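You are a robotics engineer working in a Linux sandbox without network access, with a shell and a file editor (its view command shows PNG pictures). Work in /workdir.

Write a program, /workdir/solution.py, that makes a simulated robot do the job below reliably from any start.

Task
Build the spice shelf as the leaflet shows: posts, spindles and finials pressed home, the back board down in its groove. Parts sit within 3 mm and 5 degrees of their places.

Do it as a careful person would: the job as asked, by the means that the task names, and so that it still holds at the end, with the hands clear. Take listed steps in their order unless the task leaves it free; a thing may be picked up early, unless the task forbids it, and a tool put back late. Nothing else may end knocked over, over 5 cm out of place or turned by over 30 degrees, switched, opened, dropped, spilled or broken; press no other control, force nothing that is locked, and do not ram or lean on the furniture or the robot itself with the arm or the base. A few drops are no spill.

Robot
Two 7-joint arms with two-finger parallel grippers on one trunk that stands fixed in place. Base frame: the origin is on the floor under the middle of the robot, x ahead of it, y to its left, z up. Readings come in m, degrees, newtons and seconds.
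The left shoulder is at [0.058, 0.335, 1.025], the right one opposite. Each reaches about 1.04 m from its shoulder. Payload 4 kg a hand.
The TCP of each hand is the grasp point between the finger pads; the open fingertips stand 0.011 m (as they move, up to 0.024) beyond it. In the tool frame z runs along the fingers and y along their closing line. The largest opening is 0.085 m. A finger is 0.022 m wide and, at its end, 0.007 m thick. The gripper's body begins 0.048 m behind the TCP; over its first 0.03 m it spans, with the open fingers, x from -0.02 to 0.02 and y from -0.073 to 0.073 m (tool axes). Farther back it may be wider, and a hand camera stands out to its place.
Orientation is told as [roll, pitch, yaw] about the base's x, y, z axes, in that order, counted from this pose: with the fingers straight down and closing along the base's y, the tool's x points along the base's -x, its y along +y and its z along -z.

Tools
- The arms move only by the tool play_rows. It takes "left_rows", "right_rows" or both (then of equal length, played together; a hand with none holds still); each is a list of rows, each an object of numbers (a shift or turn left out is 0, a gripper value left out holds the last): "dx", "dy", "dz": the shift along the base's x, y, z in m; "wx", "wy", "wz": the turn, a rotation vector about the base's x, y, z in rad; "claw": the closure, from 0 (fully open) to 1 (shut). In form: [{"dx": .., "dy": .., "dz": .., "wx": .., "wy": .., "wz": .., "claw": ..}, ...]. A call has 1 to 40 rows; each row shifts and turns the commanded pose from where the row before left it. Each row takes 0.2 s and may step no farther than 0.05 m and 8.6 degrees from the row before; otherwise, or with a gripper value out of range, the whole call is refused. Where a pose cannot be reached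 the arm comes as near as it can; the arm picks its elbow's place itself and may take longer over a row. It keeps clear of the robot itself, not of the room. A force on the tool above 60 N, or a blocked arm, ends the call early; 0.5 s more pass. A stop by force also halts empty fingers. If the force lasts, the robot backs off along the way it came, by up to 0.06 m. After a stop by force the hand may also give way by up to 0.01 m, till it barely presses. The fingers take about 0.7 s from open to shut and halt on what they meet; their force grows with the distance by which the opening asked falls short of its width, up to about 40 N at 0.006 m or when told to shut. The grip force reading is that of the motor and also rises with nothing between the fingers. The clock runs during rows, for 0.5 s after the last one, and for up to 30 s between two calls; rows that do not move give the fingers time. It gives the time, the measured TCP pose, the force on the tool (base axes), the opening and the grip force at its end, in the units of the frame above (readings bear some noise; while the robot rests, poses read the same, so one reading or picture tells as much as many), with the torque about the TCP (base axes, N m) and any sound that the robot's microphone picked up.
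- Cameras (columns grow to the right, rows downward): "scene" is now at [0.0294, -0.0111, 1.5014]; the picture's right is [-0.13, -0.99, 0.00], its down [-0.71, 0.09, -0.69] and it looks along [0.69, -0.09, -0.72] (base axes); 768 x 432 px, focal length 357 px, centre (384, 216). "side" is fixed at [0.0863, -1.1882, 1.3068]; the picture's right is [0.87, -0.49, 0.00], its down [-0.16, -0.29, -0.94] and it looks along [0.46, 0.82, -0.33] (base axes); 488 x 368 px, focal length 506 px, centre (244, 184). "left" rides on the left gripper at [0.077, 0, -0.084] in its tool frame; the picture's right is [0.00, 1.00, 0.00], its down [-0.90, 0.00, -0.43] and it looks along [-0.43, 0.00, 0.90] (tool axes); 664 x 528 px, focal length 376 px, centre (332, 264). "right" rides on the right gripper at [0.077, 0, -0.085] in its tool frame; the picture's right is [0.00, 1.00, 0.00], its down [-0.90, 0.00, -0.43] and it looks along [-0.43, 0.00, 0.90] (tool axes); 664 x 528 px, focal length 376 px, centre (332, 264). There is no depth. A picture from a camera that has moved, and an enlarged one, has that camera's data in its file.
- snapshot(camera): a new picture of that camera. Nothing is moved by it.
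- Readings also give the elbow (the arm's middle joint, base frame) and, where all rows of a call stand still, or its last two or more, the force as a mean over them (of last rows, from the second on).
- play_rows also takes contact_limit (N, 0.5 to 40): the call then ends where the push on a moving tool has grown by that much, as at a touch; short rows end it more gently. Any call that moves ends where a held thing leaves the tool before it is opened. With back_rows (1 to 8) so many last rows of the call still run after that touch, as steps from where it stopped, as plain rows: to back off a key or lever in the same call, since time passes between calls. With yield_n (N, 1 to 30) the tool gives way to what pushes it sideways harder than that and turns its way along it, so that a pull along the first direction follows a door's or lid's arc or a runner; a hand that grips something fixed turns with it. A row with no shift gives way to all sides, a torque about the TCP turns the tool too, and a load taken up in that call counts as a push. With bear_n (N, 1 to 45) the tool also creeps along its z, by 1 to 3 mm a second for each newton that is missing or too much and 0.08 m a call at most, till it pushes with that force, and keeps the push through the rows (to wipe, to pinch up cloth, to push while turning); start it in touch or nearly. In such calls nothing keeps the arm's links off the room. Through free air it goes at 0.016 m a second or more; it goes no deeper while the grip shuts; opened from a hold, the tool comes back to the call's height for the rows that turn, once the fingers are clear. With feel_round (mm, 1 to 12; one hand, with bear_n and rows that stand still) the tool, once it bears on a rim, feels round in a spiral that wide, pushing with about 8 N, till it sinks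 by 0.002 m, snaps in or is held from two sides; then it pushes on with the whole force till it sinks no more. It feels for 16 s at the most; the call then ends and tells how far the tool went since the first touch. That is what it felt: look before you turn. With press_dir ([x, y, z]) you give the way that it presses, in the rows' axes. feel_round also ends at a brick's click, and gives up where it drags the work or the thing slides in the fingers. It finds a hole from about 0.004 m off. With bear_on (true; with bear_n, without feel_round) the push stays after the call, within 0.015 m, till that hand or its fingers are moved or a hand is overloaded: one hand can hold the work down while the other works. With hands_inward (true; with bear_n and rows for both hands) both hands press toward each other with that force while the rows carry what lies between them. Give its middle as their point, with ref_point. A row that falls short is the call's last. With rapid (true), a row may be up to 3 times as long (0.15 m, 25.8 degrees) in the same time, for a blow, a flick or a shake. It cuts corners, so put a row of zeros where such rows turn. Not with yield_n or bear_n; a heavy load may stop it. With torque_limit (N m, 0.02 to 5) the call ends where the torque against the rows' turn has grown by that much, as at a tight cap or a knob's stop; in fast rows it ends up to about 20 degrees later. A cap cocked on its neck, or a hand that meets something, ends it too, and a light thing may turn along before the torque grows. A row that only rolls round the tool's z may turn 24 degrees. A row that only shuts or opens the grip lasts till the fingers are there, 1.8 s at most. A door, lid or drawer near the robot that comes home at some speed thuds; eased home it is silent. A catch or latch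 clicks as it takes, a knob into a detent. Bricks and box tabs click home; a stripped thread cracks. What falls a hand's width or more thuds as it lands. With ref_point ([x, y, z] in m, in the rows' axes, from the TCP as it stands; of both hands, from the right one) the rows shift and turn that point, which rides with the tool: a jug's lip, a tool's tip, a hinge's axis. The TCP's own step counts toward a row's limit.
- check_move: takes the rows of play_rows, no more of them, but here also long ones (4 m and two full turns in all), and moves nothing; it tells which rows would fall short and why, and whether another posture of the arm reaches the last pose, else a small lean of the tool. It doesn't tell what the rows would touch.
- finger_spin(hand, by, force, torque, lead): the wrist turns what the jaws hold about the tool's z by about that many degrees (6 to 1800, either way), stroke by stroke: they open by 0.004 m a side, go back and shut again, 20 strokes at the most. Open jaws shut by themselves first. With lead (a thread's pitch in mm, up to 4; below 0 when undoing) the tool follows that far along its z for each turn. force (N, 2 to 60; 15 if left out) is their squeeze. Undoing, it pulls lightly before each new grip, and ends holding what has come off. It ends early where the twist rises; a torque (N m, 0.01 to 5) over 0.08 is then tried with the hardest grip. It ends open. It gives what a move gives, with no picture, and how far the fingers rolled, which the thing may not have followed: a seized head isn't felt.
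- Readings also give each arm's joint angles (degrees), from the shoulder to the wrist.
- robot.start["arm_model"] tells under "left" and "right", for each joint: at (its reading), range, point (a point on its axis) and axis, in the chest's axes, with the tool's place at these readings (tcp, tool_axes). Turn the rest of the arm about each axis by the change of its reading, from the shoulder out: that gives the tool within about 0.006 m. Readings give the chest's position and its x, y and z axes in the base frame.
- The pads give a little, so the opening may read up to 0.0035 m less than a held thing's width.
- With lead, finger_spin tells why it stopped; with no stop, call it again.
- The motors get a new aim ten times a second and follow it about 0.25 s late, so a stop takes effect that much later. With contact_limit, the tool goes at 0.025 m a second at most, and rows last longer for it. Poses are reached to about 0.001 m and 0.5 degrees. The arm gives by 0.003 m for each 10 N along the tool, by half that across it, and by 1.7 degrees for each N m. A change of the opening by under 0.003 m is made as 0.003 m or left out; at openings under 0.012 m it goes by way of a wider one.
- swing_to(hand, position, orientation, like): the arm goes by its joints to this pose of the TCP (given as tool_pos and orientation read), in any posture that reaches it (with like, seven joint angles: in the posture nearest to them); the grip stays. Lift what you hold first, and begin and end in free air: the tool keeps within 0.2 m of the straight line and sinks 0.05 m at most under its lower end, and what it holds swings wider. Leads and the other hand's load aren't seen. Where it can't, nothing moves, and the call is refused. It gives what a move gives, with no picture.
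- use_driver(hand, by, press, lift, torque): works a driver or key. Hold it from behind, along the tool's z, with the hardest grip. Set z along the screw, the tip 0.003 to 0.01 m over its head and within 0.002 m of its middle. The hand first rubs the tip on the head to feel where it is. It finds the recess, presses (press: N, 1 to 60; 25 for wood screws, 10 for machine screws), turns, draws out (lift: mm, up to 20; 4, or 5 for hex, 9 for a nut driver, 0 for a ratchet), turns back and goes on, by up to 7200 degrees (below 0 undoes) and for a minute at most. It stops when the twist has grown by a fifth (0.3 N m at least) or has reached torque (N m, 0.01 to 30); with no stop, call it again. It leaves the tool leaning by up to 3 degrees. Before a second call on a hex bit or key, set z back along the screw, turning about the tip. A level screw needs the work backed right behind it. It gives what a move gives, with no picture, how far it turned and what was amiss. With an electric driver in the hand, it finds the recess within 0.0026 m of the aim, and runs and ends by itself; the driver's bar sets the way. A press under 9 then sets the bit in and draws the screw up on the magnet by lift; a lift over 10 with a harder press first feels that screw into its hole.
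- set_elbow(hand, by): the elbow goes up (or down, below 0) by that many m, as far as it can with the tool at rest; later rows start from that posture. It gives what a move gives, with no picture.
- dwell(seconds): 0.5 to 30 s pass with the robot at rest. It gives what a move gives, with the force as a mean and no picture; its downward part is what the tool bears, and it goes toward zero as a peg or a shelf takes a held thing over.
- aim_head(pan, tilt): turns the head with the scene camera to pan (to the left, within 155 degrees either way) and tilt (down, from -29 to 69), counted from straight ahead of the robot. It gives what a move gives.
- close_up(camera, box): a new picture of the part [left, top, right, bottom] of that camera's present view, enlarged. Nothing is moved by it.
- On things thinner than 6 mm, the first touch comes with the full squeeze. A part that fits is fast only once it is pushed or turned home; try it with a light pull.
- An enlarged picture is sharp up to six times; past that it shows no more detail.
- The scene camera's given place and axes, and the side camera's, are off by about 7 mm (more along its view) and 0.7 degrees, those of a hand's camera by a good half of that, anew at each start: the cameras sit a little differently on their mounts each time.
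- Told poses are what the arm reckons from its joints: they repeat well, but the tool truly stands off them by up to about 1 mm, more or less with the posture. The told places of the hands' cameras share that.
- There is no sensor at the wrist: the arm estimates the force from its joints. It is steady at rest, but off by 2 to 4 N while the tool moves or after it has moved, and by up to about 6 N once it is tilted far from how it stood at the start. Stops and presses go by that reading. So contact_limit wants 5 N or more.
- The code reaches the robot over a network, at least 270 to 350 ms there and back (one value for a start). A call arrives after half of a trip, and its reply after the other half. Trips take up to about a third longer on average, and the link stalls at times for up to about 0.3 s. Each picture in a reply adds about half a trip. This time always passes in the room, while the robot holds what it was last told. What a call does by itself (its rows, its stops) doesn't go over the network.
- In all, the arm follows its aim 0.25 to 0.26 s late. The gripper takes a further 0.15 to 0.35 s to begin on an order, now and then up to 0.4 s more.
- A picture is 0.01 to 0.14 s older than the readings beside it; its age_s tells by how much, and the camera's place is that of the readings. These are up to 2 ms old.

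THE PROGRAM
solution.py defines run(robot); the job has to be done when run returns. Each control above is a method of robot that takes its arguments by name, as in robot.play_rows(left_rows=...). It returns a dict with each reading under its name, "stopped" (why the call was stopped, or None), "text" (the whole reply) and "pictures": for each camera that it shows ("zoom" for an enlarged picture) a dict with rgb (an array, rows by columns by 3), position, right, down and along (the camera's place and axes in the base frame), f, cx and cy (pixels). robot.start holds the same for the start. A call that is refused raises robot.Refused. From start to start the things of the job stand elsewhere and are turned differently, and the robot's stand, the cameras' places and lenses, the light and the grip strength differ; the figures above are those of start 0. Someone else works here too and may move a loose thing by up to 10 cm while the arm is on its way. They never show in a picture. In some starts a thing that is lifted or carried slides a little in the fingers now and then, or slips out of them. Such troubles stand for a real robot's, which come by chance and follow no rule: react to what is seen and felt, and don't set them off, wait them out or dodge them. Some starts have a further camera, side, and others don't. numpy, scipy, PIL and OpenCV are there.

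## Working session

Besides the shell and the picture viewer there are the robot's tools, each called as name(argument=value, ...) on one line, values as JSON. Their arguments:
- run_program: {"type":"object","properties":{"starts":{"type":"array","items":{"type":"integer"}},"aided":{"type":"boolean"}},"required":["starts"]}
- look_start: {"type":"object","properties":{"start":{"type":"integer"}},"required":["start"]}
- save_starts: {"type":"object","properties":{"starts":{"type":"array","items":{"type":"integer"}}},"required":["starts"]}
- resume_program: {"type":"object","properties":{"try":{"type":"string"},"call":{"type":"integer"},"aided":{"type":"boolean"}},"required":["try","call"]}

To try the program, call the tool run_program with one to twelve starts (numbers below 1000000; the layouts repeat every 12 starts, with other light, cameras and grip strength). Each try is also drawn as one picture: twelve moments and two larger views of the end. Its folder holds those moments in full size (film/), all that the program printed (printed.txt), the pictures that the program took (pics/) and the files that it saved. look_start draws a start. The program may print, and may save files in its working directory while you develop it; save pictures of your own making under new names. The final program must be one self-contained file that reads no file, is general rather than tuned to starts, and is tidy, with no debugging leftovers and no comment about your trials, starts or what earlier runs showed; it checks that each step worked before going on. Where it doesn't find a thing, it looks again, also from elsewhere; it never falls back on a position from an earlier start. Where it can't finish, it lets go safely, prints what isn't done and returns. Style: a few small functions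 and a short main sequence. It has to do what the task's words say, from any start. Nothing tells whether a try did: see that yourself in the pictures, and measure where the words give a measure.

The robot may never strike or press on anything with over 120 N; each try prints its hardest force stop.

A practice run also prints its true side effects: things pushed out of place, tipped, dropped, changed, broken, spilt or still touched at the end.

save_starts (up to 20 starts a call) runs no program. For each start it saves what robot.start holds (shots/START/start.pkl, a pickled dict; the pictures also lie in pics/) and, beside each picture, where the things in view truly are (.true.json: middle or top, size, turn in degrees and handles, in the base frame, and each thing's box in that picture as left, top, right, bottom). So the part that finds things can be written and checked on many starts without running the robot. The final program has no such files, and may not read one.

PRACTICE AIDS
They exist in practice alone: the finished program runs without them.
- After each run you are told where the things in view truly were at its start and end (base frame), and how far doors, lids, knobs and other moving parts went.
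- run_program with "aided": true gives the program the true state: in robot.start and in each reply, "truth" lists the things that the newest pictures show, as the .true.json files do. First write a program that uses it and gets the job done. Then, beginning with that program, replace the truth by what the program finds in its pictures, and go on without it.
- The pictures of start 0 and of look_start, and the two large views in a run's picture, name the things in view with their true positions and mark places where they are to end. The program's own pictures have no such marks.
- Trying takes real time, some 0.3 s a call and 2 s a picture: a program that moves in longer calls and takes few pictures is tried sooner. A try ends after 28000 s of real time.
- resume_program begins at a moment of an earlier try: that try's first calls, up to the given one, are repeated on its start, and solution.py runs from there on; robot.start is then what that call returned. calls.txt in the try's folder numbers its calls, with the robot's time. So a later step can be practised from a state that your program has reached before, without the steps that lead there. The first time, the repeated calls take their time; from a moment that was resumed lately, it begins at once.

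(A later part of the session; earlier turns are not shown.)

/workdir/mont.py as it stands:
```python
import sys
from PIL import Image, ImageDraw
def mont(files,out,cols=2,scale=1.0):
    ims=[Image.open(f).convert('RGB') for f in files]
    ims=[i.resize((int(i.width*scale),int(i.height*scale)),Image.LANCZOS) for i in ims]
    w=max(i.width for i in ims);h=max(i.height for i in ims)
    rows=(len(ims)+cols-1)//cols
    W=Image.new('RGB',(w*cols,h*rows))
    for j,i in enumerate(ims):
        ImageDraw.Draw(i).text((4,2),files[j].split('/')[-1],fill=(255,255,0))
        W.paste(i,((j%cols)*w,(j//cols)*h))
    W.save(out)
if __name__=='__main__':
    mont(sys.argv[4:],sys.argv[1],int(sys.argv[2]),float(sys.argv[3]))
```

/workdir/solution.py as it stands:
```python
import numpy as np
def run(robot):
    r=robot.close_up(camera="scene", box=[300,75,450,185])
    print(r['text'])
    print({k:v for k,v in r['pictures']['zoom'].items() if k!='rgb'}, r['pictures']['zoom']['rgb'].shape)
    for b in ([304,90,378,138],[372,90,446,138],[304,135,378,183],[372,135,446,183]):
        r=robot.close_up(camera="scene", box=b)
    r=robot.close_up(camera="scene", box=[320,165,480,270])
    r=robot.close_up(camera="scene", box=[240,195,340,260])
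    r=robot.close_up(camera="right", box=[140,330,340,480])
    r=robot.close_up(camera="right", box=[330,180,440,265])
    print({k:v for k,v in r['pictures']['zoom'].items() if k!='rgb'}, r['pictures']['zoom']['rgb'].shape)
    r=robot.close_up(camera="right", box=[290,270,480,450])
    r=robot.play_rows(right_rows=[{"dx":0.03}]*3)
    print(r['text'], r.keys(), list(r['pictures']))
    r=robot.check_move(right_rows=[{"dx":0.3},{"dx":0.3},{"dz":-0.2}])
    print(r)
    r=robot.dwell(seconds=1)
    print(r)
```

View /tmp/a.png

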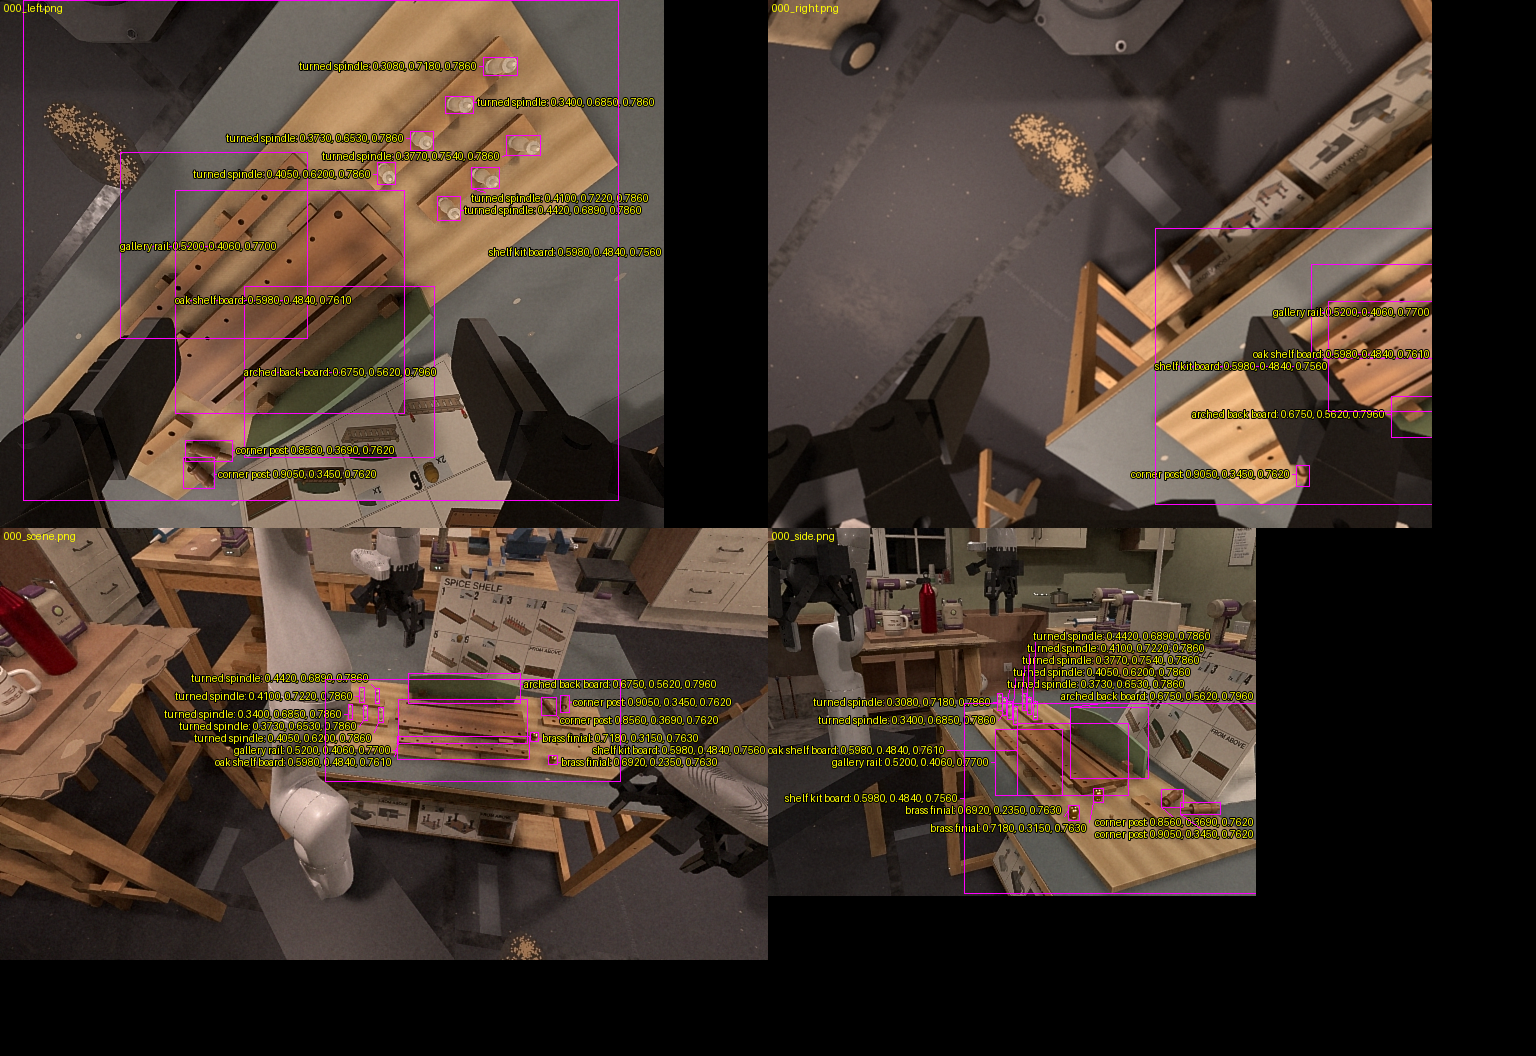

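```bash
cd /workdir; cat > chk.py <<'EOF'
import pickle,glob,numpy as np
from scipy.spatial.transform import Rotation as Rot
np.set_printoptions(precision=4,suppress=True,linewidth=150)
R0=np.diag([-1.,1,-1])
for i in [0,1,2,3,12,13,5]:
    s=pickle.load(open(f'shots/{i}/start.pkl','rb'))
    for h in ('left','right'):
        R=Rot.from_euler('xyz',s[h+'_orientation'],degrees=True).as_matrix()@R0
        p=s['pictures'][h]
        print(i,h,R.T@(p['position']-s[h+'_tool_pos']),R.T@p['right'],R.T@p['along'])
# zero configuration of the arm
def fk(m,q):
    R=np.eye(3);t=np.zeros(3);P=[];A=[]
    for a,p,q0,qq in zip(m['axis'],m['point'],m['at'],q):
        a=np.array(a);p=np.array(p)
        P.append(R@p+t);A.append(R@a)
        Ri=Rot.from_rotvec(a/np.linalg.norm(a)*np.radians(qq-q0)).as_matrix()
        t=t+R@(p-Ri@p);R=R@Ri
    return R@m['tcp']+t,R@np.array(m['tool_axes']).T,np.array(P),np.array(A)
for i in (0,5):
  s=pickle.load(open(f'shots/{i}/start.pkl','rb'))
  for h in ('left','right'):
    print(h);
    for x in fk(s['arm_model'][h],np.zeros(7)): print(x)
EOF
python3 chk.py
```

```text
0 left [ 0.0775  0.0011 -0.084 ] [-0.0002  1.     -0.0006] [-0.4313  0.0003  0.9023]
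0 right [ 0.0767 -0.0011 -0.0846] [-0.0007  1.     -0.0007] [-0.4311  0.0003  0.9023]
1 left [ 0.0778 -0.0005 -0.0844] [-0.0004  1.      0.0001] [-0.4319 -0.0003  0.9019]
1 right [ 0.0762 -0.0002 -0.0849] [0.0001 1.     0.0004] [-0.4314 -0.0003  0.9021]
2 left [ 0.0768  0.0008 -0.0845] [ 0.002   1.     -0.0003] [-0.429   0.0011  0.9033]
2 right [ 0.077  -0.0009 -0.0848] [ 0.0013  1.     -0.0007] [-0.429   0.0012  0.9034]
3 left [ 0.0761 -0.0004 -0.0843] [ 0.0007  1.     -0.0003] [-0.4309  0.0006  0.9024]
3 right [ 0.0775  0.0005 -0.0845] [ 0.0007  1.     -0.0006] [-0.4302  0.0009  0.9027]
12 left [ 0.0773 -0.0008 -0.0842] [0.0005 1.     0.0004] [-0.4324 -0.0001  0.9016]
12 right [ 0.0762  0.     -0.0849] [ 0.0009  1.     -0.0001] [-0.4308  0.0004  0.9025]
13 left [ 0.0779  0.0004 -0.0842] [0.     1.     0.0012] [-0.4298 -0.001   0.9029]
13 right [ 0.0762 -0.0006 -0.0849] [0.0008 1.     0.001 ] [-0.4294 -0.0006  0.9032]
5 left [ 0.0776 -0.0009 -0.0845] [-0.0012  1.     -0.0005] [-0.4299 -0.0001  0.9029]
5 right [ 0.0761  0.0003 -0.085 ] [-0.0009  1.      0.0006] [-0.4309 -0.0008  0.9024]
left
[0.06   0.3286 1.0446]
[[-1.     -0.      0.0002]
 [ 0.     -1.     -0.    ]
 [ 0.0002 -0.      1.    ]]
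[[ 0.06    0.33   -0.1284]
 [ 0.06    0.3354  0.    ]
 [ 0.06    0.3418  0.2104]
 [ 0.06    0.3354  0.4208]
 [ 0.06    0.3289  0.6292]
 [ 0.06    0.3288  0.7351]
 [ 0.06    0.3286  0.9026]]
[[ 0.      0.     -1.    ]
 [-0.      1.      0.    ]
 [ 0.     -0.      1.    ]
 [ 0.      1.     -0.    ]
 [ 0.0001  0.      1.    ]
 [ 0.0001  1.      0.    ]
 [ 0.0002 -0.      1.    ]]
right
[ 0.0598 -0.3285  1.0447]
[[-1.      0.0002  0.    ]
 [-0.0002 -1.     -0.    ]
 [ 0.     -0.      1.    ]]
[[ 0.06   -0.33   -0.1284]
 [ 0.0599 -0.3354 -0.    ]
 [ 0.06   -0.3417  0.2104]
 [ 0.0599 -0.3353  0.4208]
 [ 0.0598 -0.3289  0.6293]
 [ 0.0599 -0.3287  0.7352]
 [ 0.0599 -0.3286  0.9026]]
[[ 0.      0.      1.    ]
 [-0.0001  1.      0.    ]
 [ 0.      0.0001 -1.    ]
 [-0.0001  1.      0.    ]
 [ 0.      0.0001 -1.    ]
 [-0.0001  1.      0.    ]
 [-0.      0.     -1.    ]]
left
[0.06   0.3287 1.0446]
[[-1.      0.      0.0001]
 [-0.     -1.      0.0001]
 [ 0.0001  0.0001  1.    ]]
[[ 0.06    0.33   -0.1284]
 [ 0.06    0.3353 -0.    ]
 [ 0.06    0.3417  0.2104]
 [ 0.06    0.3354  0.4207]
 [ 0.06    0.329   0.6292]
 [ 0.06    0.3289  0.7351]
 [ 0.06    0.3287  0.9026]]
[[ 0.      0.     -1.    ]
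 [ 0.0001  1.      0.    ]
 [ 0.      0.      1.    ]
 [-0.      1.     -0.0001]
 [ 0.0001  0.      1.    ]
 [ 0.      1.     -0.0001]
 [ 0.0001  0.0001  1.    ]]
right
[ 0.0601 -0.3286  1.0446]
[[-1.     -0.      0.0001]
 [ 0.     -1.     -0.0001]
 [ 0.0001 -0.0001  1.    ]]
[[ 0.06   -0.33   -0.1284]
 [ 0.06   -0.3354  0.    ]
 [ 0.06   -0.3418  0.2104]
 [ 0.0601 -0.3353  0.4207]
 [ 0.0601 -0.329   0.6291]
 [ 0.0601 -0.3288  0.7351]
 [ 0.0601 -0.3286  0.9026]]
[[ 0.      0.      1.    ]
 [ 0.0001  1.      0.    ]
 [-0.0001 -0.     -1.    ]
 [-0.      1.      0.    ]
 [-0.0002  0.     -1.    ]
 [ 0.0001  1.      0.0001]
 [-0.0001  0.0001 -1.    ]]
```

```bash
cd /workdir
cat > lib0.py <<'EOF'
import numpy as np, pickle
from scipy.spatial.transform import Rotation as Rot
np.set_printoptions(precision=4,suppress=True,linewidth=150)
R0=np.diag([-1.,1,-1])
Z=np.array([0,0,1.])
def rv(v): return Rot.from_rotvec(v).as_matrix()
def logr(R): return Rot.from_matrix(R).as_rotvec()
def ori(az=0,tilt=0,roll=0):
    "fingers lean toward azimuth az by tilt; roll 0 = camera on the far/top side"
    return rv(Z*np.radians(az))@rv([0,-np.radians(tilt),0])@np.diag([1.,-1,-1])@rv(Z*np.radians(roll))
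def rpy(R): return Rot.from_matrix(R@R0).as_euler('xyz',degrees=True)
class Arm:
    def __init__(s,robot,name):
        s.robot=robot;s.name=name;s.r=robot.start
    def pose(s):
        return np.array(s.r[s.name+'_tool_pos']),Rot.from_euler('xyz',s.r[s.name+'_orientation'],degrees=True).as_matrix()@R0
    def get(s,k): return s.r.get(s.name+'_'+k)
    def play(s,rows,**kw):
        s.r=s.robot.play_rows(**{s.name+'_rows':rows},**kw)
        if s.r['stopped']: print('STOPPED',s.r['stopped'])
        return s.r
    def rows(s,p,R=None,step=.03,astep=7,claw=None):
        p0,Ra=s.pose()
        d=np.array(p)-p0; w=logr(R@Ra.T) if R is not None else np.zeros(3)
        n=int(max(1,np.ceil(np.linalg.norm(d)/step),np.ceil(np.degrees(np.linalg.norm(w))/astep)))
        row=dict(zip(('dx','dy','dz','wx','wy','wz'),map(float,np.r_[d,w]/n)))
        if claw is not None: row['claw']=claw
        return [row]*n
    def move(s,p,R=None,step=.03,astep=7,claw=None,**kw):
        rows=s.rows(p,R,step,astep,claw)
        for i in range(0,len(rows),40): s.play(rows[i:i+40],**kw)
        return s.r
    def err(s,p,R):
        p0,Ra=s.pose()
        return (np.array(p)-p0)*1000,np.degrees(logr(R@Ra.T))
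    def swing(s,p,R,like=None):
        kw={} if like is None else {'like':[float(x) for x in like]}
        s.r=s.robot.swing_to(hand=s.name,position=[float(x) for x in p],orientation=[float(x) for x in rpy(R)],**kw)
        return s.r
    def snap(s):
        r=s.robot.snapshot(camera=s.name)
        return r['pictures'][s.name]
    def show(s,tag=''):
        print(tag,'t',s.r['clock'],s.get('tool_pos'),s.get('orientation'),'F',s.get('ft_force'),'T',s.get('torque'),'w',s.get('grip_width'),s.get('grasp_force'),'q',s.get('joint angles'))
def project(pic,P):
    d=np.asarray(P)-pic['position'];z=d@pic['along']
    return np.stack([pic['cx']+pic['f']*(d@pic['right'])/z,pic['cy']+pic['f']*(d@pic['down'])/z],-1)
def zoom(robot,cam,pic,P,k=6):
    h,w=pic['rgb'].shape[:2];c=project(pic,P);a=w/k/2;b=h/k/2
    cx=np.clip(c[0],a,w-a);cy=np.clip(c[1],b,h-b)
    return robot.close_up(camera=cam,box=[float(cx-a),float(cy-b),float(cx+a),float(cy+b)])['pictures']['zoom']
EOF
cat > exp1.py <<'EOF'
import os,time
def run(robot):
    print(os.getcwd(), os.path.exists('/workdir/lib0.py'))
    a=Arm(robot,'right');log=[]
    def shot(tag):
        t=time.time()
        pic=a.snap();log.append((tag,a.pose(),a.get('joint angles'),pic))
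        p,R=a.pose()
        print('   cam',R.T@(pic['position']-p),R.T@pic['along'],time.time()-t)
        return pic
    def go(p,R,tag):
        t=time.time()
        a.move(p,R);a.show(tag);print('  err',*a.err(p,R),time.time()-t)
        a.play([{}]);print('  err still',*a.err(p,R))
        a.move(p,R);print('  err corr',*a.err(p,R))
        return shot(tag)
    print(robot.snapshot(camera='right').keys())
    a.swing([.55,-.25,.95],ori(0,0,0));a.show('swing');print(a.r['text'])
    shot('s')
    pic=go([.66,-.21,.88],ori(0,0,0),'v0')
    sc=robot.snapshot(camera='scene')['pictures']['scene'];zoom(robot,'scene',sc,[.66,-.21,.93],3)
    sc=robot.snapshot(camera='side')['pictures']['side'];zoom(robot,'side',sc,[.66,-.21,.95],4)
    go([.66,-.21,.88],ori(0,0,90),'v90')
    sc=robot.snapshot(camera='scene')['pictures']['scene'];zoom(robot,'scene',sc,[.66,-.21,.93],3)
    sc=robot.snapshot(camera='side')['pictures']['side'];zoom(robot,'side',sc,[.66,-.21,.95],4)
    go([.66,-.21,.88],ori(0,0,0),'v0')
    go([.66,-.21,.88],ori(0,0,-90),'v-90')
    go([.66,-.21,.88],ori(0,30,0),'t30')
    go([.66,-.13,.85],ori(0,45,0),'t45')
    go([.66,-.13,.85],ori(0,15,0),'t15')
    go([.675,-.29,.83],ori(0,0,0),'low')
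    for c in (.2,.4,.6,.7,.8,.9,1):
        a.play([{'claw':c}]);a.show('claw %s'%c);shot('claw%s'%c)
    a.play([{'claw':0}])
    go([.72,-.42,.90],ori(0,25,0),'posts')
    pickle.dump(log,open('log.pkl','wb'))
EOF
cat lib0.py exp1.py > solution.py
```

```text
(no output)
```

run_program(starts=[0], aided=true)

```text
start 0: the program ran to its end; ended at 72 s after 62 calls; force stops 0; side effects: none; picture: runs/005_start0/film.png
truly, at the start (base frame, m): gallery rail middle [0.605, -0.13, 0.77], turned -90.0 degrees; arched back board middle [0.825, -0.13, 0.796], turned -90.0 degrees; turned spindle middle [0.675, 0.24, 0.786], turned -90.0 degrees; turned spindle middle [0.675, 0.194, 0.786], turned -90.0 degrees; turned spindle middle [0.675, 0.148, 0.786], turned -90.0 degrees; turned spindle middle [0.675, 0.102, 0.786], turned -90.0 degrees; turned spindle middle [0.75, 0.217, 0.786], turned -90.0 degrees; turned spindle middle [0.75, 0.171, 0.786], turned -90.0 degrees; turned spindle middle [0.75, 0.125, 0.786], turned -90.0 degrees; corner post middle [0.77, -0.358, 0.762], turned 177.0 degrees; brass finial middle [0.685, -0.37, 0.763], turned -143.0 degrees; corner post middle [0.825, -0.482, 0.762], turned -111.0 degrees; brass finial middle [0.511, -0.237, 0.75], turned 35.0 degrees; lettered mug middle [0.44, 0.895, 0.978], turned -38.0 degrees; water bottle middle [0.581, 0.914, 1.046], turned 20.0 degrees; water bottle cap middle [0.581, 0.914, 1.168], turned 20.0 degrees
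truly, at the end (base frame, m): gallery rail middle [0.605, -0.13, 0.77], turned -90.0 degrees; arched back board middle [0.825, -0.13, 0.796], turned -90.0 degrees; turned spindle middle [0.675, 0.24, 0.786], turned -90.0 degrees; turned spindle middle [0.675, 0.194, 0.786], turned -90.0 degrees; turned spindle middle [0.675, 0.148, 0.786], turned -90.0 degrees; turned spindle middle [0.675, 0.102, 0.786], turned -90.0 degrees; turned spindle middle [0.75, 0.217, 0.786], turned -90.0 degrees; turned spindle middle [0.75, 0.171, 0.786], turned -90.0 degrees; turned spindle middle [0.75, 0.125, 0.786], turned -90.0 degrees; corner post middle [0.77, -0.358, 0.762], turned 177.0 degrees; brass finial middle [0.685, -0.37, 0.763], turned -143.0 degrees; corner post middle [0.825, -0.482, 0.762], turned -111.0 degrees; brass finial middle [0.511, -0.237, 0.75], turned 35.0 degrees; oak shelf board middle [0.715, -0.13, 0.761], turned -90.0 degrees; water bottle middle [0.581, 0.914, 1.046], turned 20.0 degrees; shelf kit board middle [0.715, -0.13, 0.756], turned -90.0 degrees
732
low t 49.5 [0.6751, -0.2904, 0.8305] [-0.1, -0.1, -179.9] F [-0.1, 0.2, -0.4] T [0.0, 0.08, -0.1] w 0.0851 0.0 q [17.3, 55.0, 30.8, 64.3, -27.1, 67.5, 12.8]
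  err [-0.1  0.4 -0.5] [-0.0999 -0.1001 -0.0999] 1.5866687297821045
  err still [-0.1  0.2 -0.4] [ 0.1    -0.1    -0.0001]
  err corr [-0.1  0.2 -0.5] [ 0.1    -0.1    -0.0001]
   cam [ 0.0771  0.0008 -0.0844] [-0.4294 -0.0003  0.9032] 0.961437463760376
claw 0.2 t 53.3 [0.6751, -0.2902, 0.8304] [0.1, -0.1, -180.0] F [-0.2, 0.0, -0.5] T [0.03, 0.0, -0.08] w 0.0684 0.1 q [17.4, 55.0, 30.9, 64.4, -27.0, 67.4, 12.7]
   cam [ 0.077   0.0008 -0.0845] [-0.4295 -0.0004  0.9031] 0.9757223129272461
claw 0.4 t 55.1 [0.6751, -0.2902, 0.8304] [0.1, -0.1, -180.0] F [-0.1, 0.0, -0.4] T [0.03, 0.0, -0.08] w 0.0513 0.0 q [17.4, 55.0, 30.9, 64.4, -27.0, 67.4, 12.7]
   cam [ 0.0771  0.0008 -0.0845] [-0.4295 -0.0004  0.9031] 1.1915898323059082
claw 0.6 t 57.1 [0.6751, -0.2902, 0.8304] [0.1, -0.1, -180.0] F [-0.1, -0.1, -0.4] T [0.04, 0.01, -0.07] w 0.0338 0.1 q [17.4, 55.0, 30.9, 64.4, -27.0, 67.4, 12.7]
   cam [ 0.0771  0.0008 -0.0845] [-0.4295 -0.0004  0.9031] 0.9559459686279297
claw 0.7 t 58.9 [0.6751, -0.2902, 0.8304] [0.1, -0.1, -180.0] F [-0.2, 0.0, -0.5] T [0.03, -0.01, -0.07] w 0.0251 0.1 q [17.4, 55.0, 30.9, 64.4, -27.0, 67.4, 12.7]
   cam [ 0.0771  0.0008 -0.0845] [-0.4295 -0.0004  0.9031] 0.9760890007019043
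claw 0.8 t 60.9 [0.6751, -0.2902, 0.8304] [0.1, -0.1, -180.0] F [-0.2, -0.1, -0.5] T [0.04, 0.0, -0.08] w 0.0171 0.1 q [17.4, 55.0, 30.9, 64.4, -27.0, 67.4, 12.7]
   cam [ 0.0771  0.0008 -0.0845] [-0.4295 -0.0004  0.9031] 1.3107118606567383
claw 0.9 t 62.5 [0.6751, -0.2902, 0.8304] [0.1, -0.1, -180.0] F [-0.2, -0.1, -0.5] T [0.05, 0.0, -0.08] w 0.0084 0.1 q [17.4, 55.0, 30.9, 64.4, -27.0, 67.4, 12.7]
   cam [ 0.0771  0.0008 -0.0845] [-0.4295 -0.0004  0.9031] 0.9060113430023193
claw 1 t 64.3 [0.6751, -0.2902, 0.8304] [0.1, -0.1, -180.0] F [-0.1, -0.1, -0.5] T [0.05, 0.01, -0.08] w 0.0 28.6 q [17.4, 54.9, 30.9, 64.4, -27.0, 67.4, 12.7]
   cam [ 0.077   0.0008 -0.0845] [-0.4295 -0.0004  0.9031] 1.0248053073883057
posts t 69.0 [0.7199, -0.4201, 0.8998] [-0.1, 24.8, -179.9] F [0.5, -1.6, 1.1] T [0.34, 0.15, 0.3] w 0.0847 0.0 q [4.8, 41.5, 25.7, 82.6, -35.8, 38.8, 35.9]
  err [0.1 0.1 0.2] [-0.0905 -0.2001 -0.1421] 2.267817735671997
  err still [0.1 0.  0.4] [ 0.0003 -0.2    -0.2   ]
  err corr [-0.2 -0.9  0. ] [0.0003 0.2    0.2   ]
   cam [ 0.0772  0.0008 -0.0841] [-0.4309 -0.0001  0.9024] 1.021803379058838
```

```bash
cd /workdir; D=$(ls -d runs/* | tail -1); echo $D; cut -c1-400 $D/printed.txt; ls $D $D/pics | grep -v json | tr '\n' ' '
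```

```text
runs/005_start0
/workdir/runs/005_start0 True
dict_keys(['stopped', 'text', 'taken', 'truth', 'pictures'])
swing t 7.8 [0.5501, -0.2497, 0.9505] [0.0, 0.2, -179.8] F [0.4, 0.1, -0.6] T [-0.18, 0.03, -0.05] w 0.0851 0.1 q [26.8, 31.3, 28.3, 85.3, -15.5, 67.1, 4.2]
clock: 7.8
left_tool_pos: [0.4377, 0.6154, 1.0467]
left_orientation: [0.0, 0.0, 0.1]
left_ft_force: [0.4, 0.1, 0.5]
left_torque: [0.0, 0.1, 0.04]
left_grip_width: 0.0851
left_grasp_force: 0.0
left_joint angles: [-21.8, 23.5, 23.9, 78.0, -9.5, 80.4, -134.5]
left_elbow: [0.2159, 0.399, 1.4091]
right_tool_pos: [0.5501, -0.2497, 0.9505]
right_orientation: [0.0, 0.2, -179.8]
right_ft_force: [0.4, 0.1, -0.6]
right_torque: [-0.18, 0.03, -0.05]
right_grip_width: 0.0851
right_grasp_force: 0.1
right_joint angles: [26.8, 31.3, 28.3, 85.3, -15.5, 67.1, 4.2]
right_elbow: [0.26, -0.2359, 1.383]
chest position: [-0.0001, -0.0001, 1.0248]
chest axes: [[1.0, 0.0, 0.0], [0.0, 1.0, 0.0], [0.0, 0.0, 1.0]]
head pan, tilt: [-7.4, 46.1]
   cam [ 0.0772  0.0014 -0.0846] [-0.43   -0.0005  0.9029] 1.5799765586853027
v0 t 10.0 [0.66, -0.2106, 0.8794] [0.1, -0.1, -179.9] F [1.4, 0.7, -0.4] T [0.08, 0.08, -0.01] w 0.0851 0.1 q [23.0, 50.5, 26.4, 62.3, -21.1, 71.7, 1.6]
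  err [0.  0.6 0.6] [ 0.1001 -0.0999 -0.1001] 2.1538960933685303
  err still [0.4 0.3 0.7] [ 0.1     0.0001 -0.1   ]
  err corr [-0.1  0.2  0.3] [ 0.1    -0.0003  0.4   ]
   cam [ 0.077   0.0013 -0.0855] [-0.4291 -0.001   0.9033] 1.0251233577728271
v90 t 17.6 [0.6605, -0.2096, 0.8801] [-0.4, -0.2, 90.3] F [0.5, -0.4, -0.5] T [0.18, 0.03, 0.06] w 0.0851 0.0 q [30.6, 53.7, 45.0, 63.5, -36.3, 75.4, -79.5]
  err [-0.5 -0.4 -0.1] [-0.201   0.3995 -0.2993] 3.692521572113037
  err still [0.  0.5 0. ] [-0.2007  0.3997 -0.1993]
  err corr [ 0.  -0.3  0.2] [-0.1998 -0.1003 -0.2002]
   cam [ 0.0777 -0.0001 -0.0846] [-0.431  -0.0008  0.9024] 0.8726801872253418
v0 t 25.3 [0.6602, -0.2099, 0.8805] [0.1, 0.2, 179.9] F [0.5, 0.4, -0.5] T [0.06, 0.05, 0.01] w 0.0851 0.1 q [22.8, 50.1, 25.6, 62.6, -20.4, 71.2, 0.9]
  err [-0.2 -0.1 -0.5] [0.1002 0.1999 0.1002] 2.906151533126831
  err still [-0.2 -0.2 -0.5] [0.1003 0.1998 0.2002]
  err corr [ 0.  -0.5  0.5] [0.1003 0.1998 0.2002]
   cam [ 0.077   0.001  -0.0846] [-0.4296  0.0003  0.9031] 1.0354175567626953
v-90 t 31.1 [0.6605, -0.2102, 0.8798] [0.0, -0.3, -89.8] F [0.8, 0.3, -0.6] T [-0.05, 0.12, -0.15] w 0.0851 0.0 q [13.9, 49.1, 5.9, 61.6, -4.5, 69.6, 81.7]
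  err [-0.5  0.2  0.2] [ 0.3     0.0005 -0.2   ] 2.6031947135925293
  err still [-0.5  0.   0.2] [ 0.3 -0.  -0. ]
  err corr [0.3 0.7 0.6] [-0.2  0.  -0. ]
   cam [ 0.0762  0.0001 -0.0853] [-0.4293  0.001   0.9031] 1.0735218524932861
t30 t 37.2 [0.6599, -0.208, 0.8804] [0.0, 30.2, -179.8] F [1.1, -0.4, 1.1] T [0.14, 0.05, 0.31] w 0.0851 0.0 q [33.9, 36.6, 28.4, 101.4, -31.2, 17.9, 12.9]
  err [ 0.1 -2.  -0.4] [-0.0003  0.2    -0.2   ] 3.2941219806671143
  err still [ 0.1 -1.8 -0.2] [ 0.086   0.2002 -0.2498]
  err corr [0.2 0.3 0.7] [ 0.0007 -0.4    -0.2   ]
   cam [ 0.0769  0.001  -0.0848] [-0.429  -0.0003  0.9034] 1.0477707386016846
t45 t 41.0 [0.6601, -0.1311, 0.8501] [-0.1, 45.0, 179.6] F [1.5, -1.3, 0.6] T [0.24, 0.07, 0.29] w 0.0851 0.1 q [42.1, 42.1, 21.4, 110.2, -37.1, -12.5, 7.6]
  err [-0.1  1.1 -0.1] [-0.0707  0.0002  0.3293] 1.5401909351348877
  err still [ 0.5  0.1 -1.1] [-0.1414  0.0005  0.2586]
  err corr [-0.8  0.   0.2] [-0.1419 -0.0995  0.2587]
   cam [ 0.0767  0.0009 -0.0846] [-0.4288 -0.0004  0.9034] 1.3904871940612793
t15 t 45.2 [0.6594, -0.1297, 0.8493] [-0.1, 15.5, -179.9] F [0.6, 0.1, 0.5] T [0.08, 0.07, 0.03] w 0.0851 0.1 q [39.4, 47.5, 33.9, 80.9, -28.5, 44.8, 0.2]
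  err [ 0.6 -0.3  0.7] [-0.0969  0.4999 -0.1263] 1.7042083740234375
  err still [ 0.6 -0.1  0.9] [-0.0969  0.4999 -0.1263]
  err corr [-0.1 -0.3  0.1] [-0.1932 -0.0002 -0.1518]
   cam [ 0.077   0.0011 -0.0847] [-0.4301 -0.0006  0.9028] 0.9627597332000732
low t 49.5 [0.6751, -0.2904, 0.8305] [-0.1, -0.1, -179.9] F [-0.1, 0.2, -0.4] T [0.0, 0.08, -0.1] w 0.0851 0.0 q [17.3, 55.0, 30.8, 64.3, -27.1, 67.5, 12.8]
  err [-0.1  0.4 -0.5] [-0.0999 -0.1001 -0.0999] 1.5866687297821045
  err still [-0.1  0.2 -0.4] [ 0.1    -0.1    -0.0001]
  err corr [-0.1  0.2 -0.5] [ 0.1    -0.1    -0.0001]
   cam [ 0.0771  0.0008 -0.0844] [-0.4294 -0.0003  0.9032] 0.961437463760376
claw 0.2 t 53.3 [0.6751, -0.2902, 0.8304] [0.1, -0.1, -180.0] F [-0.2, 0.0, -0.5] T [0.03, 0.0, -0.08] w 0.0684 0.1 q [17.4, 55.0, 30.9, 64.4, -27.0, 67.4, 12.7]
   cam [ 0.077   0.0008 -0.0845] [-0.4295 -0.0004  0.9031] 0.9757223129272461
claw 0.4 t 55.1 [0.6751, -0.2902, 0.8304] [0.1, -0.1, -180.0] F [-0.1, 0.0, -0.4] T [0.03, 0.0, -0.08] w 0.0513 0.0 q [17.4, 55.0, 30.9, 64.4, -27.0, 67.4, 12.7]
   cam [ 0.0771  0.0008 -0.0845] [-0.4295 -0.0004  0.9031] 1.1915898323059082
claw 0.6 t 57.1 [0.6751, -0.2902, 0.8304] [0.1, -0.1, -180.0] F [-0.1, -0.1, -0.4] T [0.04, 0.01, -0.07] w 0.0338 0.1 q [17.4, 55.0, 30.9, 64.4, -27.0, 67.4, 12.7]
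   cam [ 0.0771  0.0008 -0.0845] [-0.4295 -0.0004  0.9031] 0.9559459686279297
claw 0.7 t 58.9 [0.6751, -0.2902, 0.8304] [0.1, -0.1, -180.0] F [-0.2, 0.0, -0.5] T [0.03, -0.01, -0.07] w 0.0251 0.1 q [17.4, 55.0, 30.9, 64.4, -27.0, 67.4, 12.7]
   cam [ 0.0771  0.0008 -0.0845] [-0.4295 -0.0004  0.9031] 0.9760890007019043
claw 0.8 t 60.9 [0.6751, -0.2902, 0.8304] [0.1, -0.1, -180.0] F [-0.2, -0.1, -0.5] T [0.04, 0.0, -0.08] w 0.0171 0.1 q [17.4, 55.0, 30.9, 64.4, -27.0, 67.4, 12.7]
   cam [ 0.0771  0.0008 -0.0845] [-0.4295 -0.0004  0.9031] 1.3107118606567383
claw 0.9 t 62.5 [0.6751, -0.2902, 0.8304] [0.1, -0.1, -180.0] F [-0.2, -0.1, -0.5] T [0.05, 0.0, -0.08] w 0.0084 0.1 q [17.4, 55.0, 30.9, 64.4, -27.0, 67.4, 12.7]
   cam [ 0.0771  0.0008 -0.0845] [-0.4295 -0.0004  0.9031] 0.9060113430023193
claw 1 t 64.3 [0.6751, -0.2902, 0.8304] [0.1, -0.1, -180.0] F [-0.1, -0.1, -0.5] T [0.05, 0.01, -0.08] w 0.0 28.6 q [17.4, 54.9, 30.9, 64.4, -27.0, 67.4, 12.7]
   cam [ 0.077   0.0008 -0.0845] [-0.4295 -0.0004  0.9031] 1.0248053073883057
posts t 69.0 [0.7199, -0.4201, 0.8998] [-0.1, 24.8, -179.9] F [0.5, -1.6, 1.1] T [0.34, 0.15, 0.3] w 0.0847 0.0 q [4.8, 41.5, 25.7, 82.6, -35.8, 38.8, 35.9]
  err [0.1 0.1 0.2] [-0.0905 -0.2001 -0.1421] 2.267817735671997
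  err still [0.1 0.  0.4] [ 0.0003 -0.2    -0.2   ]
  err corr [-0.2 -0.9  0. ] [0.0003 0.2    0.2   ]
   cam [ 0.0772  0.0008 -0.0841] [-0.4309 -0.0001  0.9024] 1.021803379058838
runs/005_start0: calls.txt film film.png log.pkl pics printed.txt solution.py  runs/005_start0/pics: 000_left.png 000_right.png 000_scene.png 000_side.png 001_right.png 004_right.png 008_right.png 009_scene.png 010_zoom.png 011_side.png 012_zoom.png 017_right.png 018_scene.png 019_zoom.png 020_side.png 021_zoom.png 026_right.png 031_right.png 036_right.png 041_right.png 045_right.png 050_right.png 052_right.png 055_right.png 057_right.png 059_right.png 062_right.png 064_right.png 066_right.png 072_right.png 
```

```bash
cd /workdir; P=runs/005_start0/pics; python3 mont.py /tmp/a.png 2 1 $P/010_zoom.png $P/012_zoom.png $P/019_zoom.png $P/021_zoom.png;  python3 mont.py /tmp/b.png 3 0.8 $P/008_right.png $P/017_right.png $P/036_right.png $P/041_right.png $P/050_right.png $P/062_right.png $P/066_right.png $P/072_right.png
```

```text
(no output)
```

View /tmp/a.png

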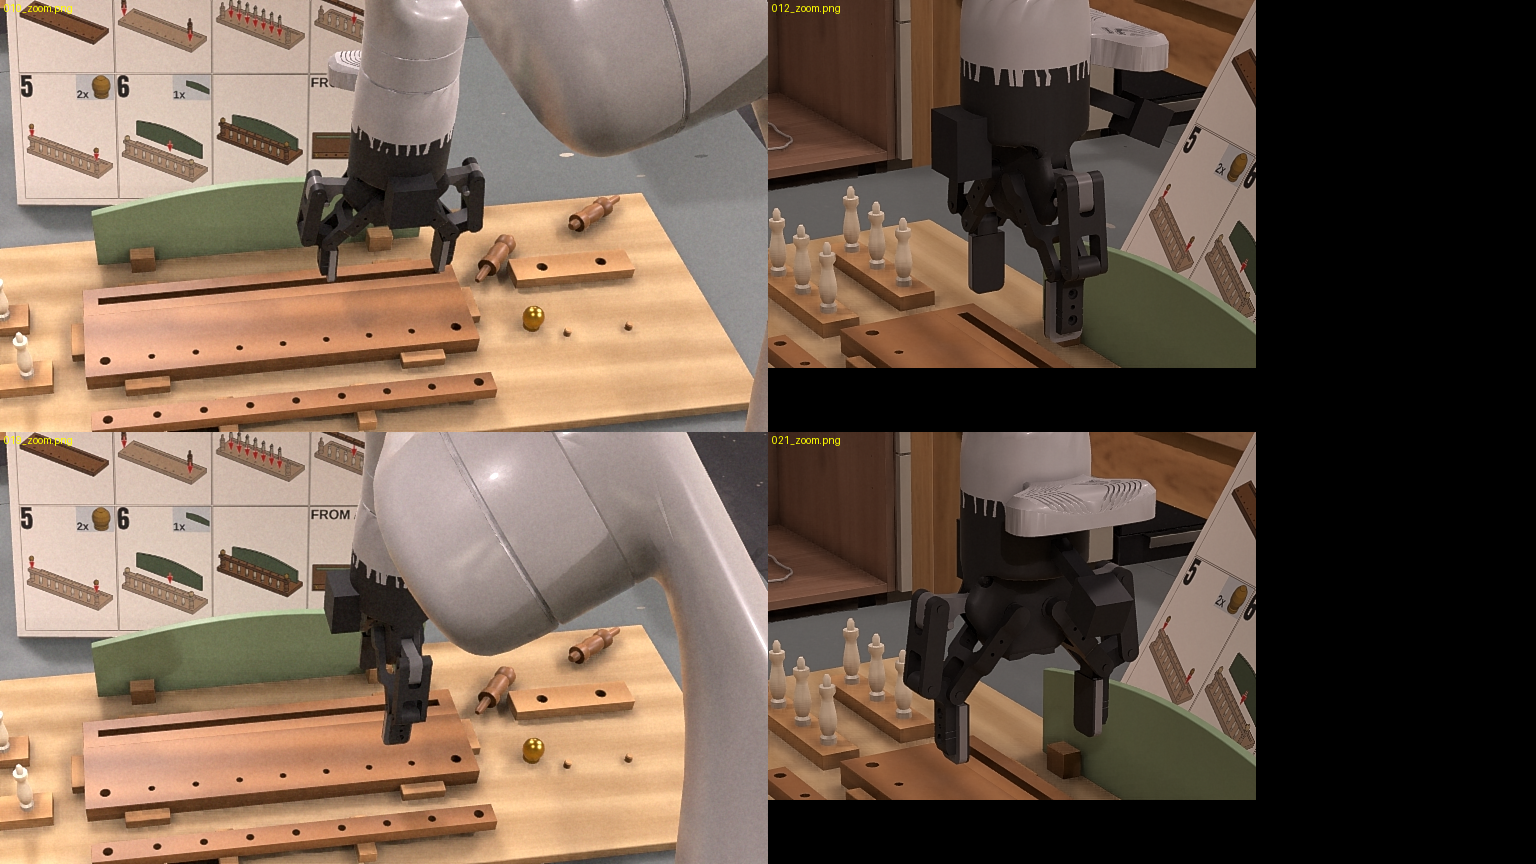

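View /tmp/b.png

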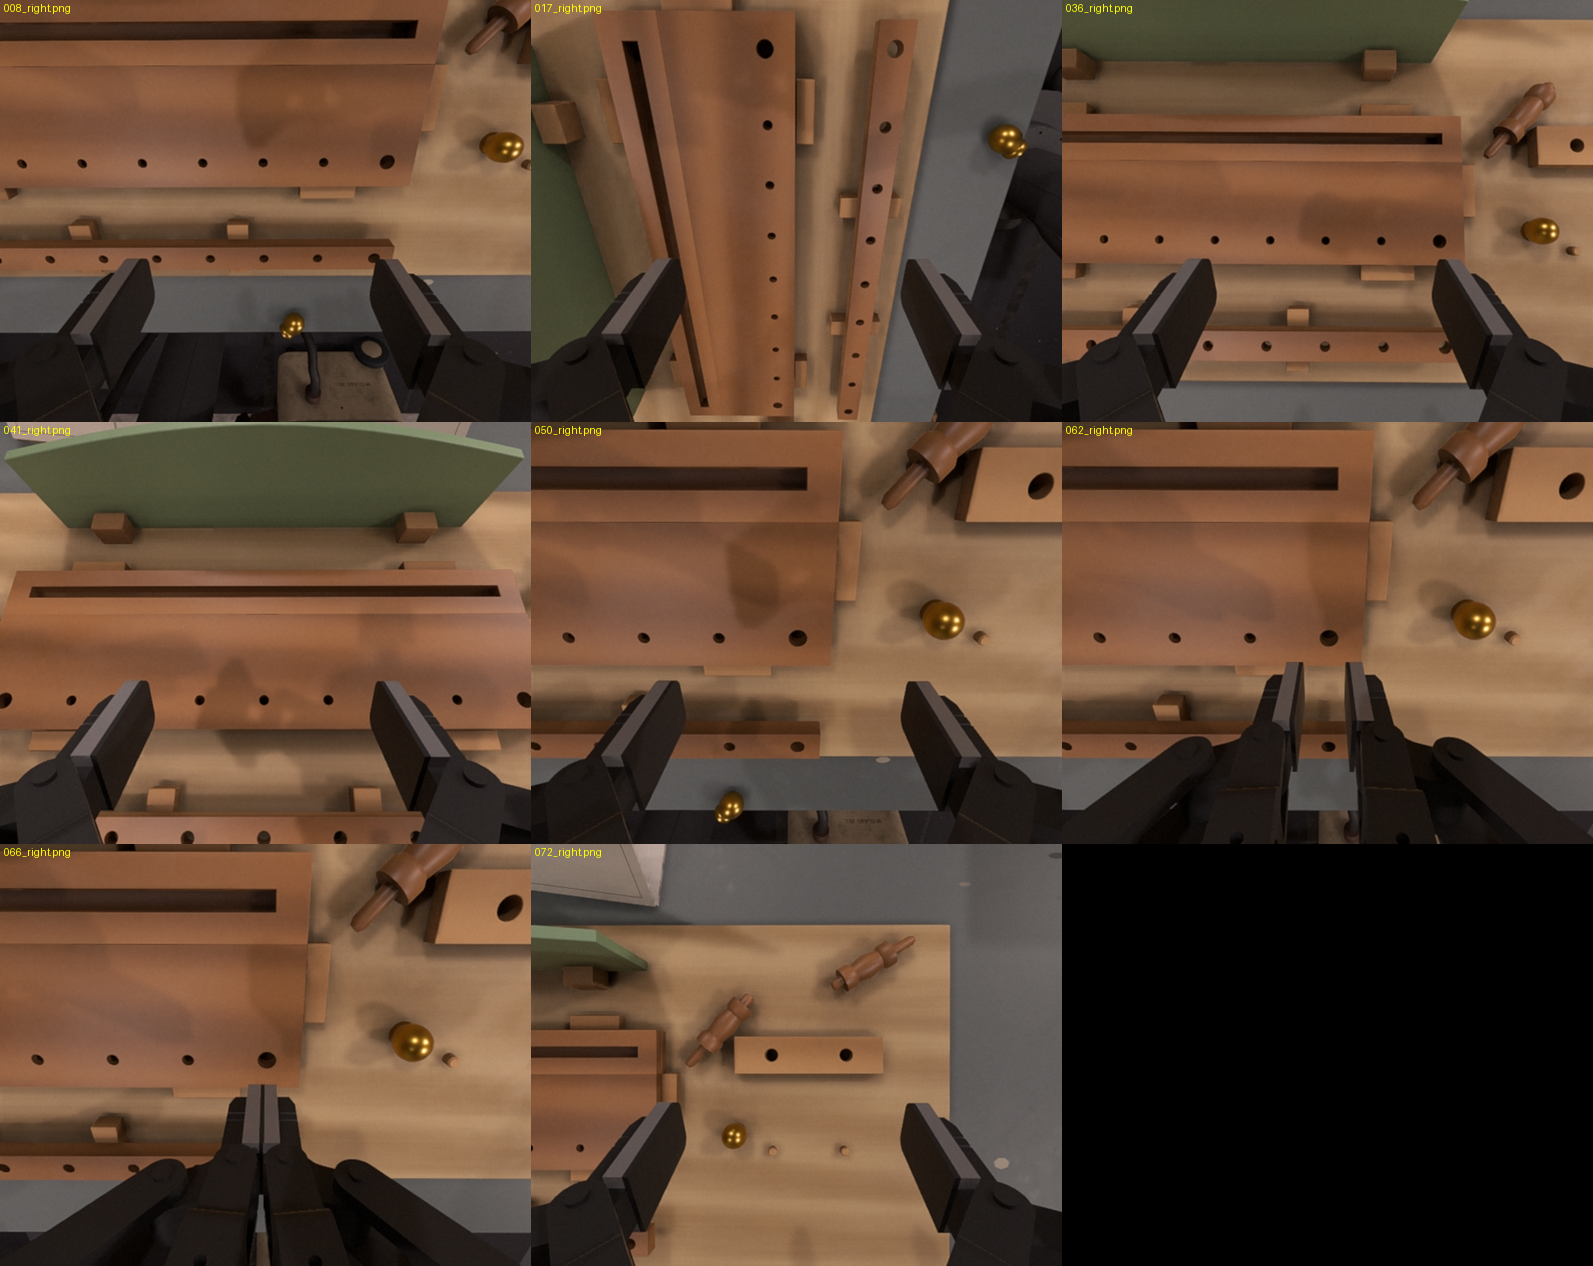

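```bash
cd /workdir; cat >> lib0.py <<'EOF'
import sys
_out=open('log.txt','w') if __name__!='__main__' and 'runs' in __import__('os').getcwd() else sys.stdout
def print(*a,**k):
    __import__('builtins').print(*a,**k,file=_out,flush=True)
EOF
cat > exp2.py <<'EOF'
def run(robot):
    a=Arm(robot,'right');b=Arm(robot,'left');log=[]
    def shot(a,tag,*pts,k=4):
        pic=a.snap();log.append((tag,a.name,a.pose(),a.get('joint angles'),pic))
        for P in pts: log.append((tag+'z',a.name,a.pose(),a.get('joint angles'),zoom(robot,a.name,pic,P,k)))
    a.swing([.55,-.25,.95],ori(0,0,0))
    a.move([.675,-.29,.85],ori())
    p0,_=a.pose()
    for ax in ('dx','dy','dz'):
        for st in [.0003]*5+[-.0003]*5+[.001,.001,-.001,-.001]:
            a.play([{ax:st}]);print(ax,st,np.round((a.pose()[0]-p0)*1000,1),a.get('orientation'),a.get('ft_force'))
    for i in range(3):
        a.play([{}]*3);print('still',np.round((a.pose()[0]-p0)*1000,1))
    shot(a,'holes',[.675,-.29,.77],[.675,-.25,.77],[.755,-.285,.77])
    a.move([.605,-.27,.86],ori(0,25));shot(a,'rail',[.605,-.29,.776],[.605,-.25,.776])
    a.move([.77,-.37,.86],ori(0,25));shot(a,'post',[.77,-.358,.762],k=3)
    a.move([.81,-.47,.86],ori(0,25));shot(a,'post',[.825,-.482,.762],k=3)
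    a.move([.68,-.37,.84],ori(0,45));shot(a,'fin',[.685,-.37,.763],k=6)
    a.move([.62,-.37,.83],ori(0,30,0));shot(a,'fin',[.685,-.37,.763],k=6)
    a.move([.5,-.237,.83],ori(0,20));shot(a,'finl',[.511,-.237,.75],k=6)
    a.move([.5,-.35,1.0],ori(0,0))
    b.swing([.55,.3,.98],ori(0,0,0));b.show()
    b.move([.62,.2,.86],ori(0,0));
    b.move([.58,.194,.86],ori(0,10));shot(b,'spin',[.675,.194,.79],k=3)
    b.move([.66,.194,.88],ori(0,0));shot(b,'spin',[.675,.194,.79],k=3)
    b.move([.6,.194,.85],ori(0,30));shot(b,'spin',[.675,.194,.79],k=3)
    b.move([.66,.05,.95],ori(-10,40));shot(b,'board',[.825,.03,.8],k=2)
    pickle.dump(log,open('log.pkl','wb'))
EOF
cat lib0.py exp2.py > solution.py
```

```text
(no output)
```

run_program(starts=[0], aided=true)

```text
start 0: the program ran to its end; ended at 97 s after 85 calls; force stops 0; side effects: none; picture: runs/006_start0/film.png
truly, at the start (base frame, m): gallery rail middle [0.605, -0.13, 0.77], turned -90.0 degrees; arched back board middle [0.825, -0.13, 0.796], turned -90.0 degrees; turned spindle middle [0.675, 0.24, 0.786], turned -90.0 degrees; turned spindle middle [0.675, 0.194, 0.786], turned -90.0 degrees; turned spindle middle [0.675, 0.148, 0.786], turned -90.0 degrees; turned spindle middle [0.675, 0.102, 0.786], turned -90.0 degrees; turned spindle middle [0.75, 0.217, 0.786], turned -90.0 degrees; turned spindle middle [0.75, 0.171, 0.786], turned -90.0 degrees; turned spindle middle [0.75, 0.125, 0.786], turned -90.0 degrees; corner post middle [0.77, -0.358, 0.762], turned 177.0 degrees; brass finial middle [0.685, -0.37, 0.763], turned -143.0 degrees; corner post middle [0.825, -0.482, 0.762], turned -111.0 degrees; brass finial middle [0.511, -0.237, 0.75], turned 35.0 degrees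; lettered mug middle [0.44, 0.895, 0.978], turned -38.0 degrees; water bottle middle [0.581, 0.914, 1.046], turned 20.0 degrees; water bottle cap middle [0.581, 0.914, 1.168], turned 20.0 degrees
truly, at the end (base frame, m): gallery rail middle [0.605, -0.13, 0.77], turned -90.0 degrees; arched back board middle [0.825, -0.13, 0.796], turned -90.0 degrees; turned spindle middle [0.675, 0.24, 0.786], turned -90.0 degrees; turned spindle middle [0.675, 0.194, 0.786], turned -90.0 degrees; turned spindle middle [0.675, 0.148, 0.786], turned -90.0 degrees; turned spindle middle [0.675, 0.102, 0.786], turned -90.0 degrees; turned spindle middle [0.75, 0.217, 0.786], turned -90.0 degrees; turned spindle middle [0.75, 0.171, 0.786], turned -90.0 degrees; turned spindle middle [0.75, 0.125, 0.786], turned -90.0 degrees; corner post middle [0.77, -0.358, 0.762], turned 177.0 degrees; brass finial middle [0.685, -0.37, 0.763], turned -143.0 degrees; corner post middle [0.825, -0.482, 0.762], turned -111.0 degrees; brass finial middle [0.511, -0.237, 0.75], turned 35.0 degrees; oak shelf board middle [0.715, -0.13, 0.761], turned -90.0 degrees; shelf kit board middle [0.715, -0.13, 0.756], turned -90.0 degrees; spice shelf leaflet middle [1.002, -0.103, 0.873], turned -98.0 degrees
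```

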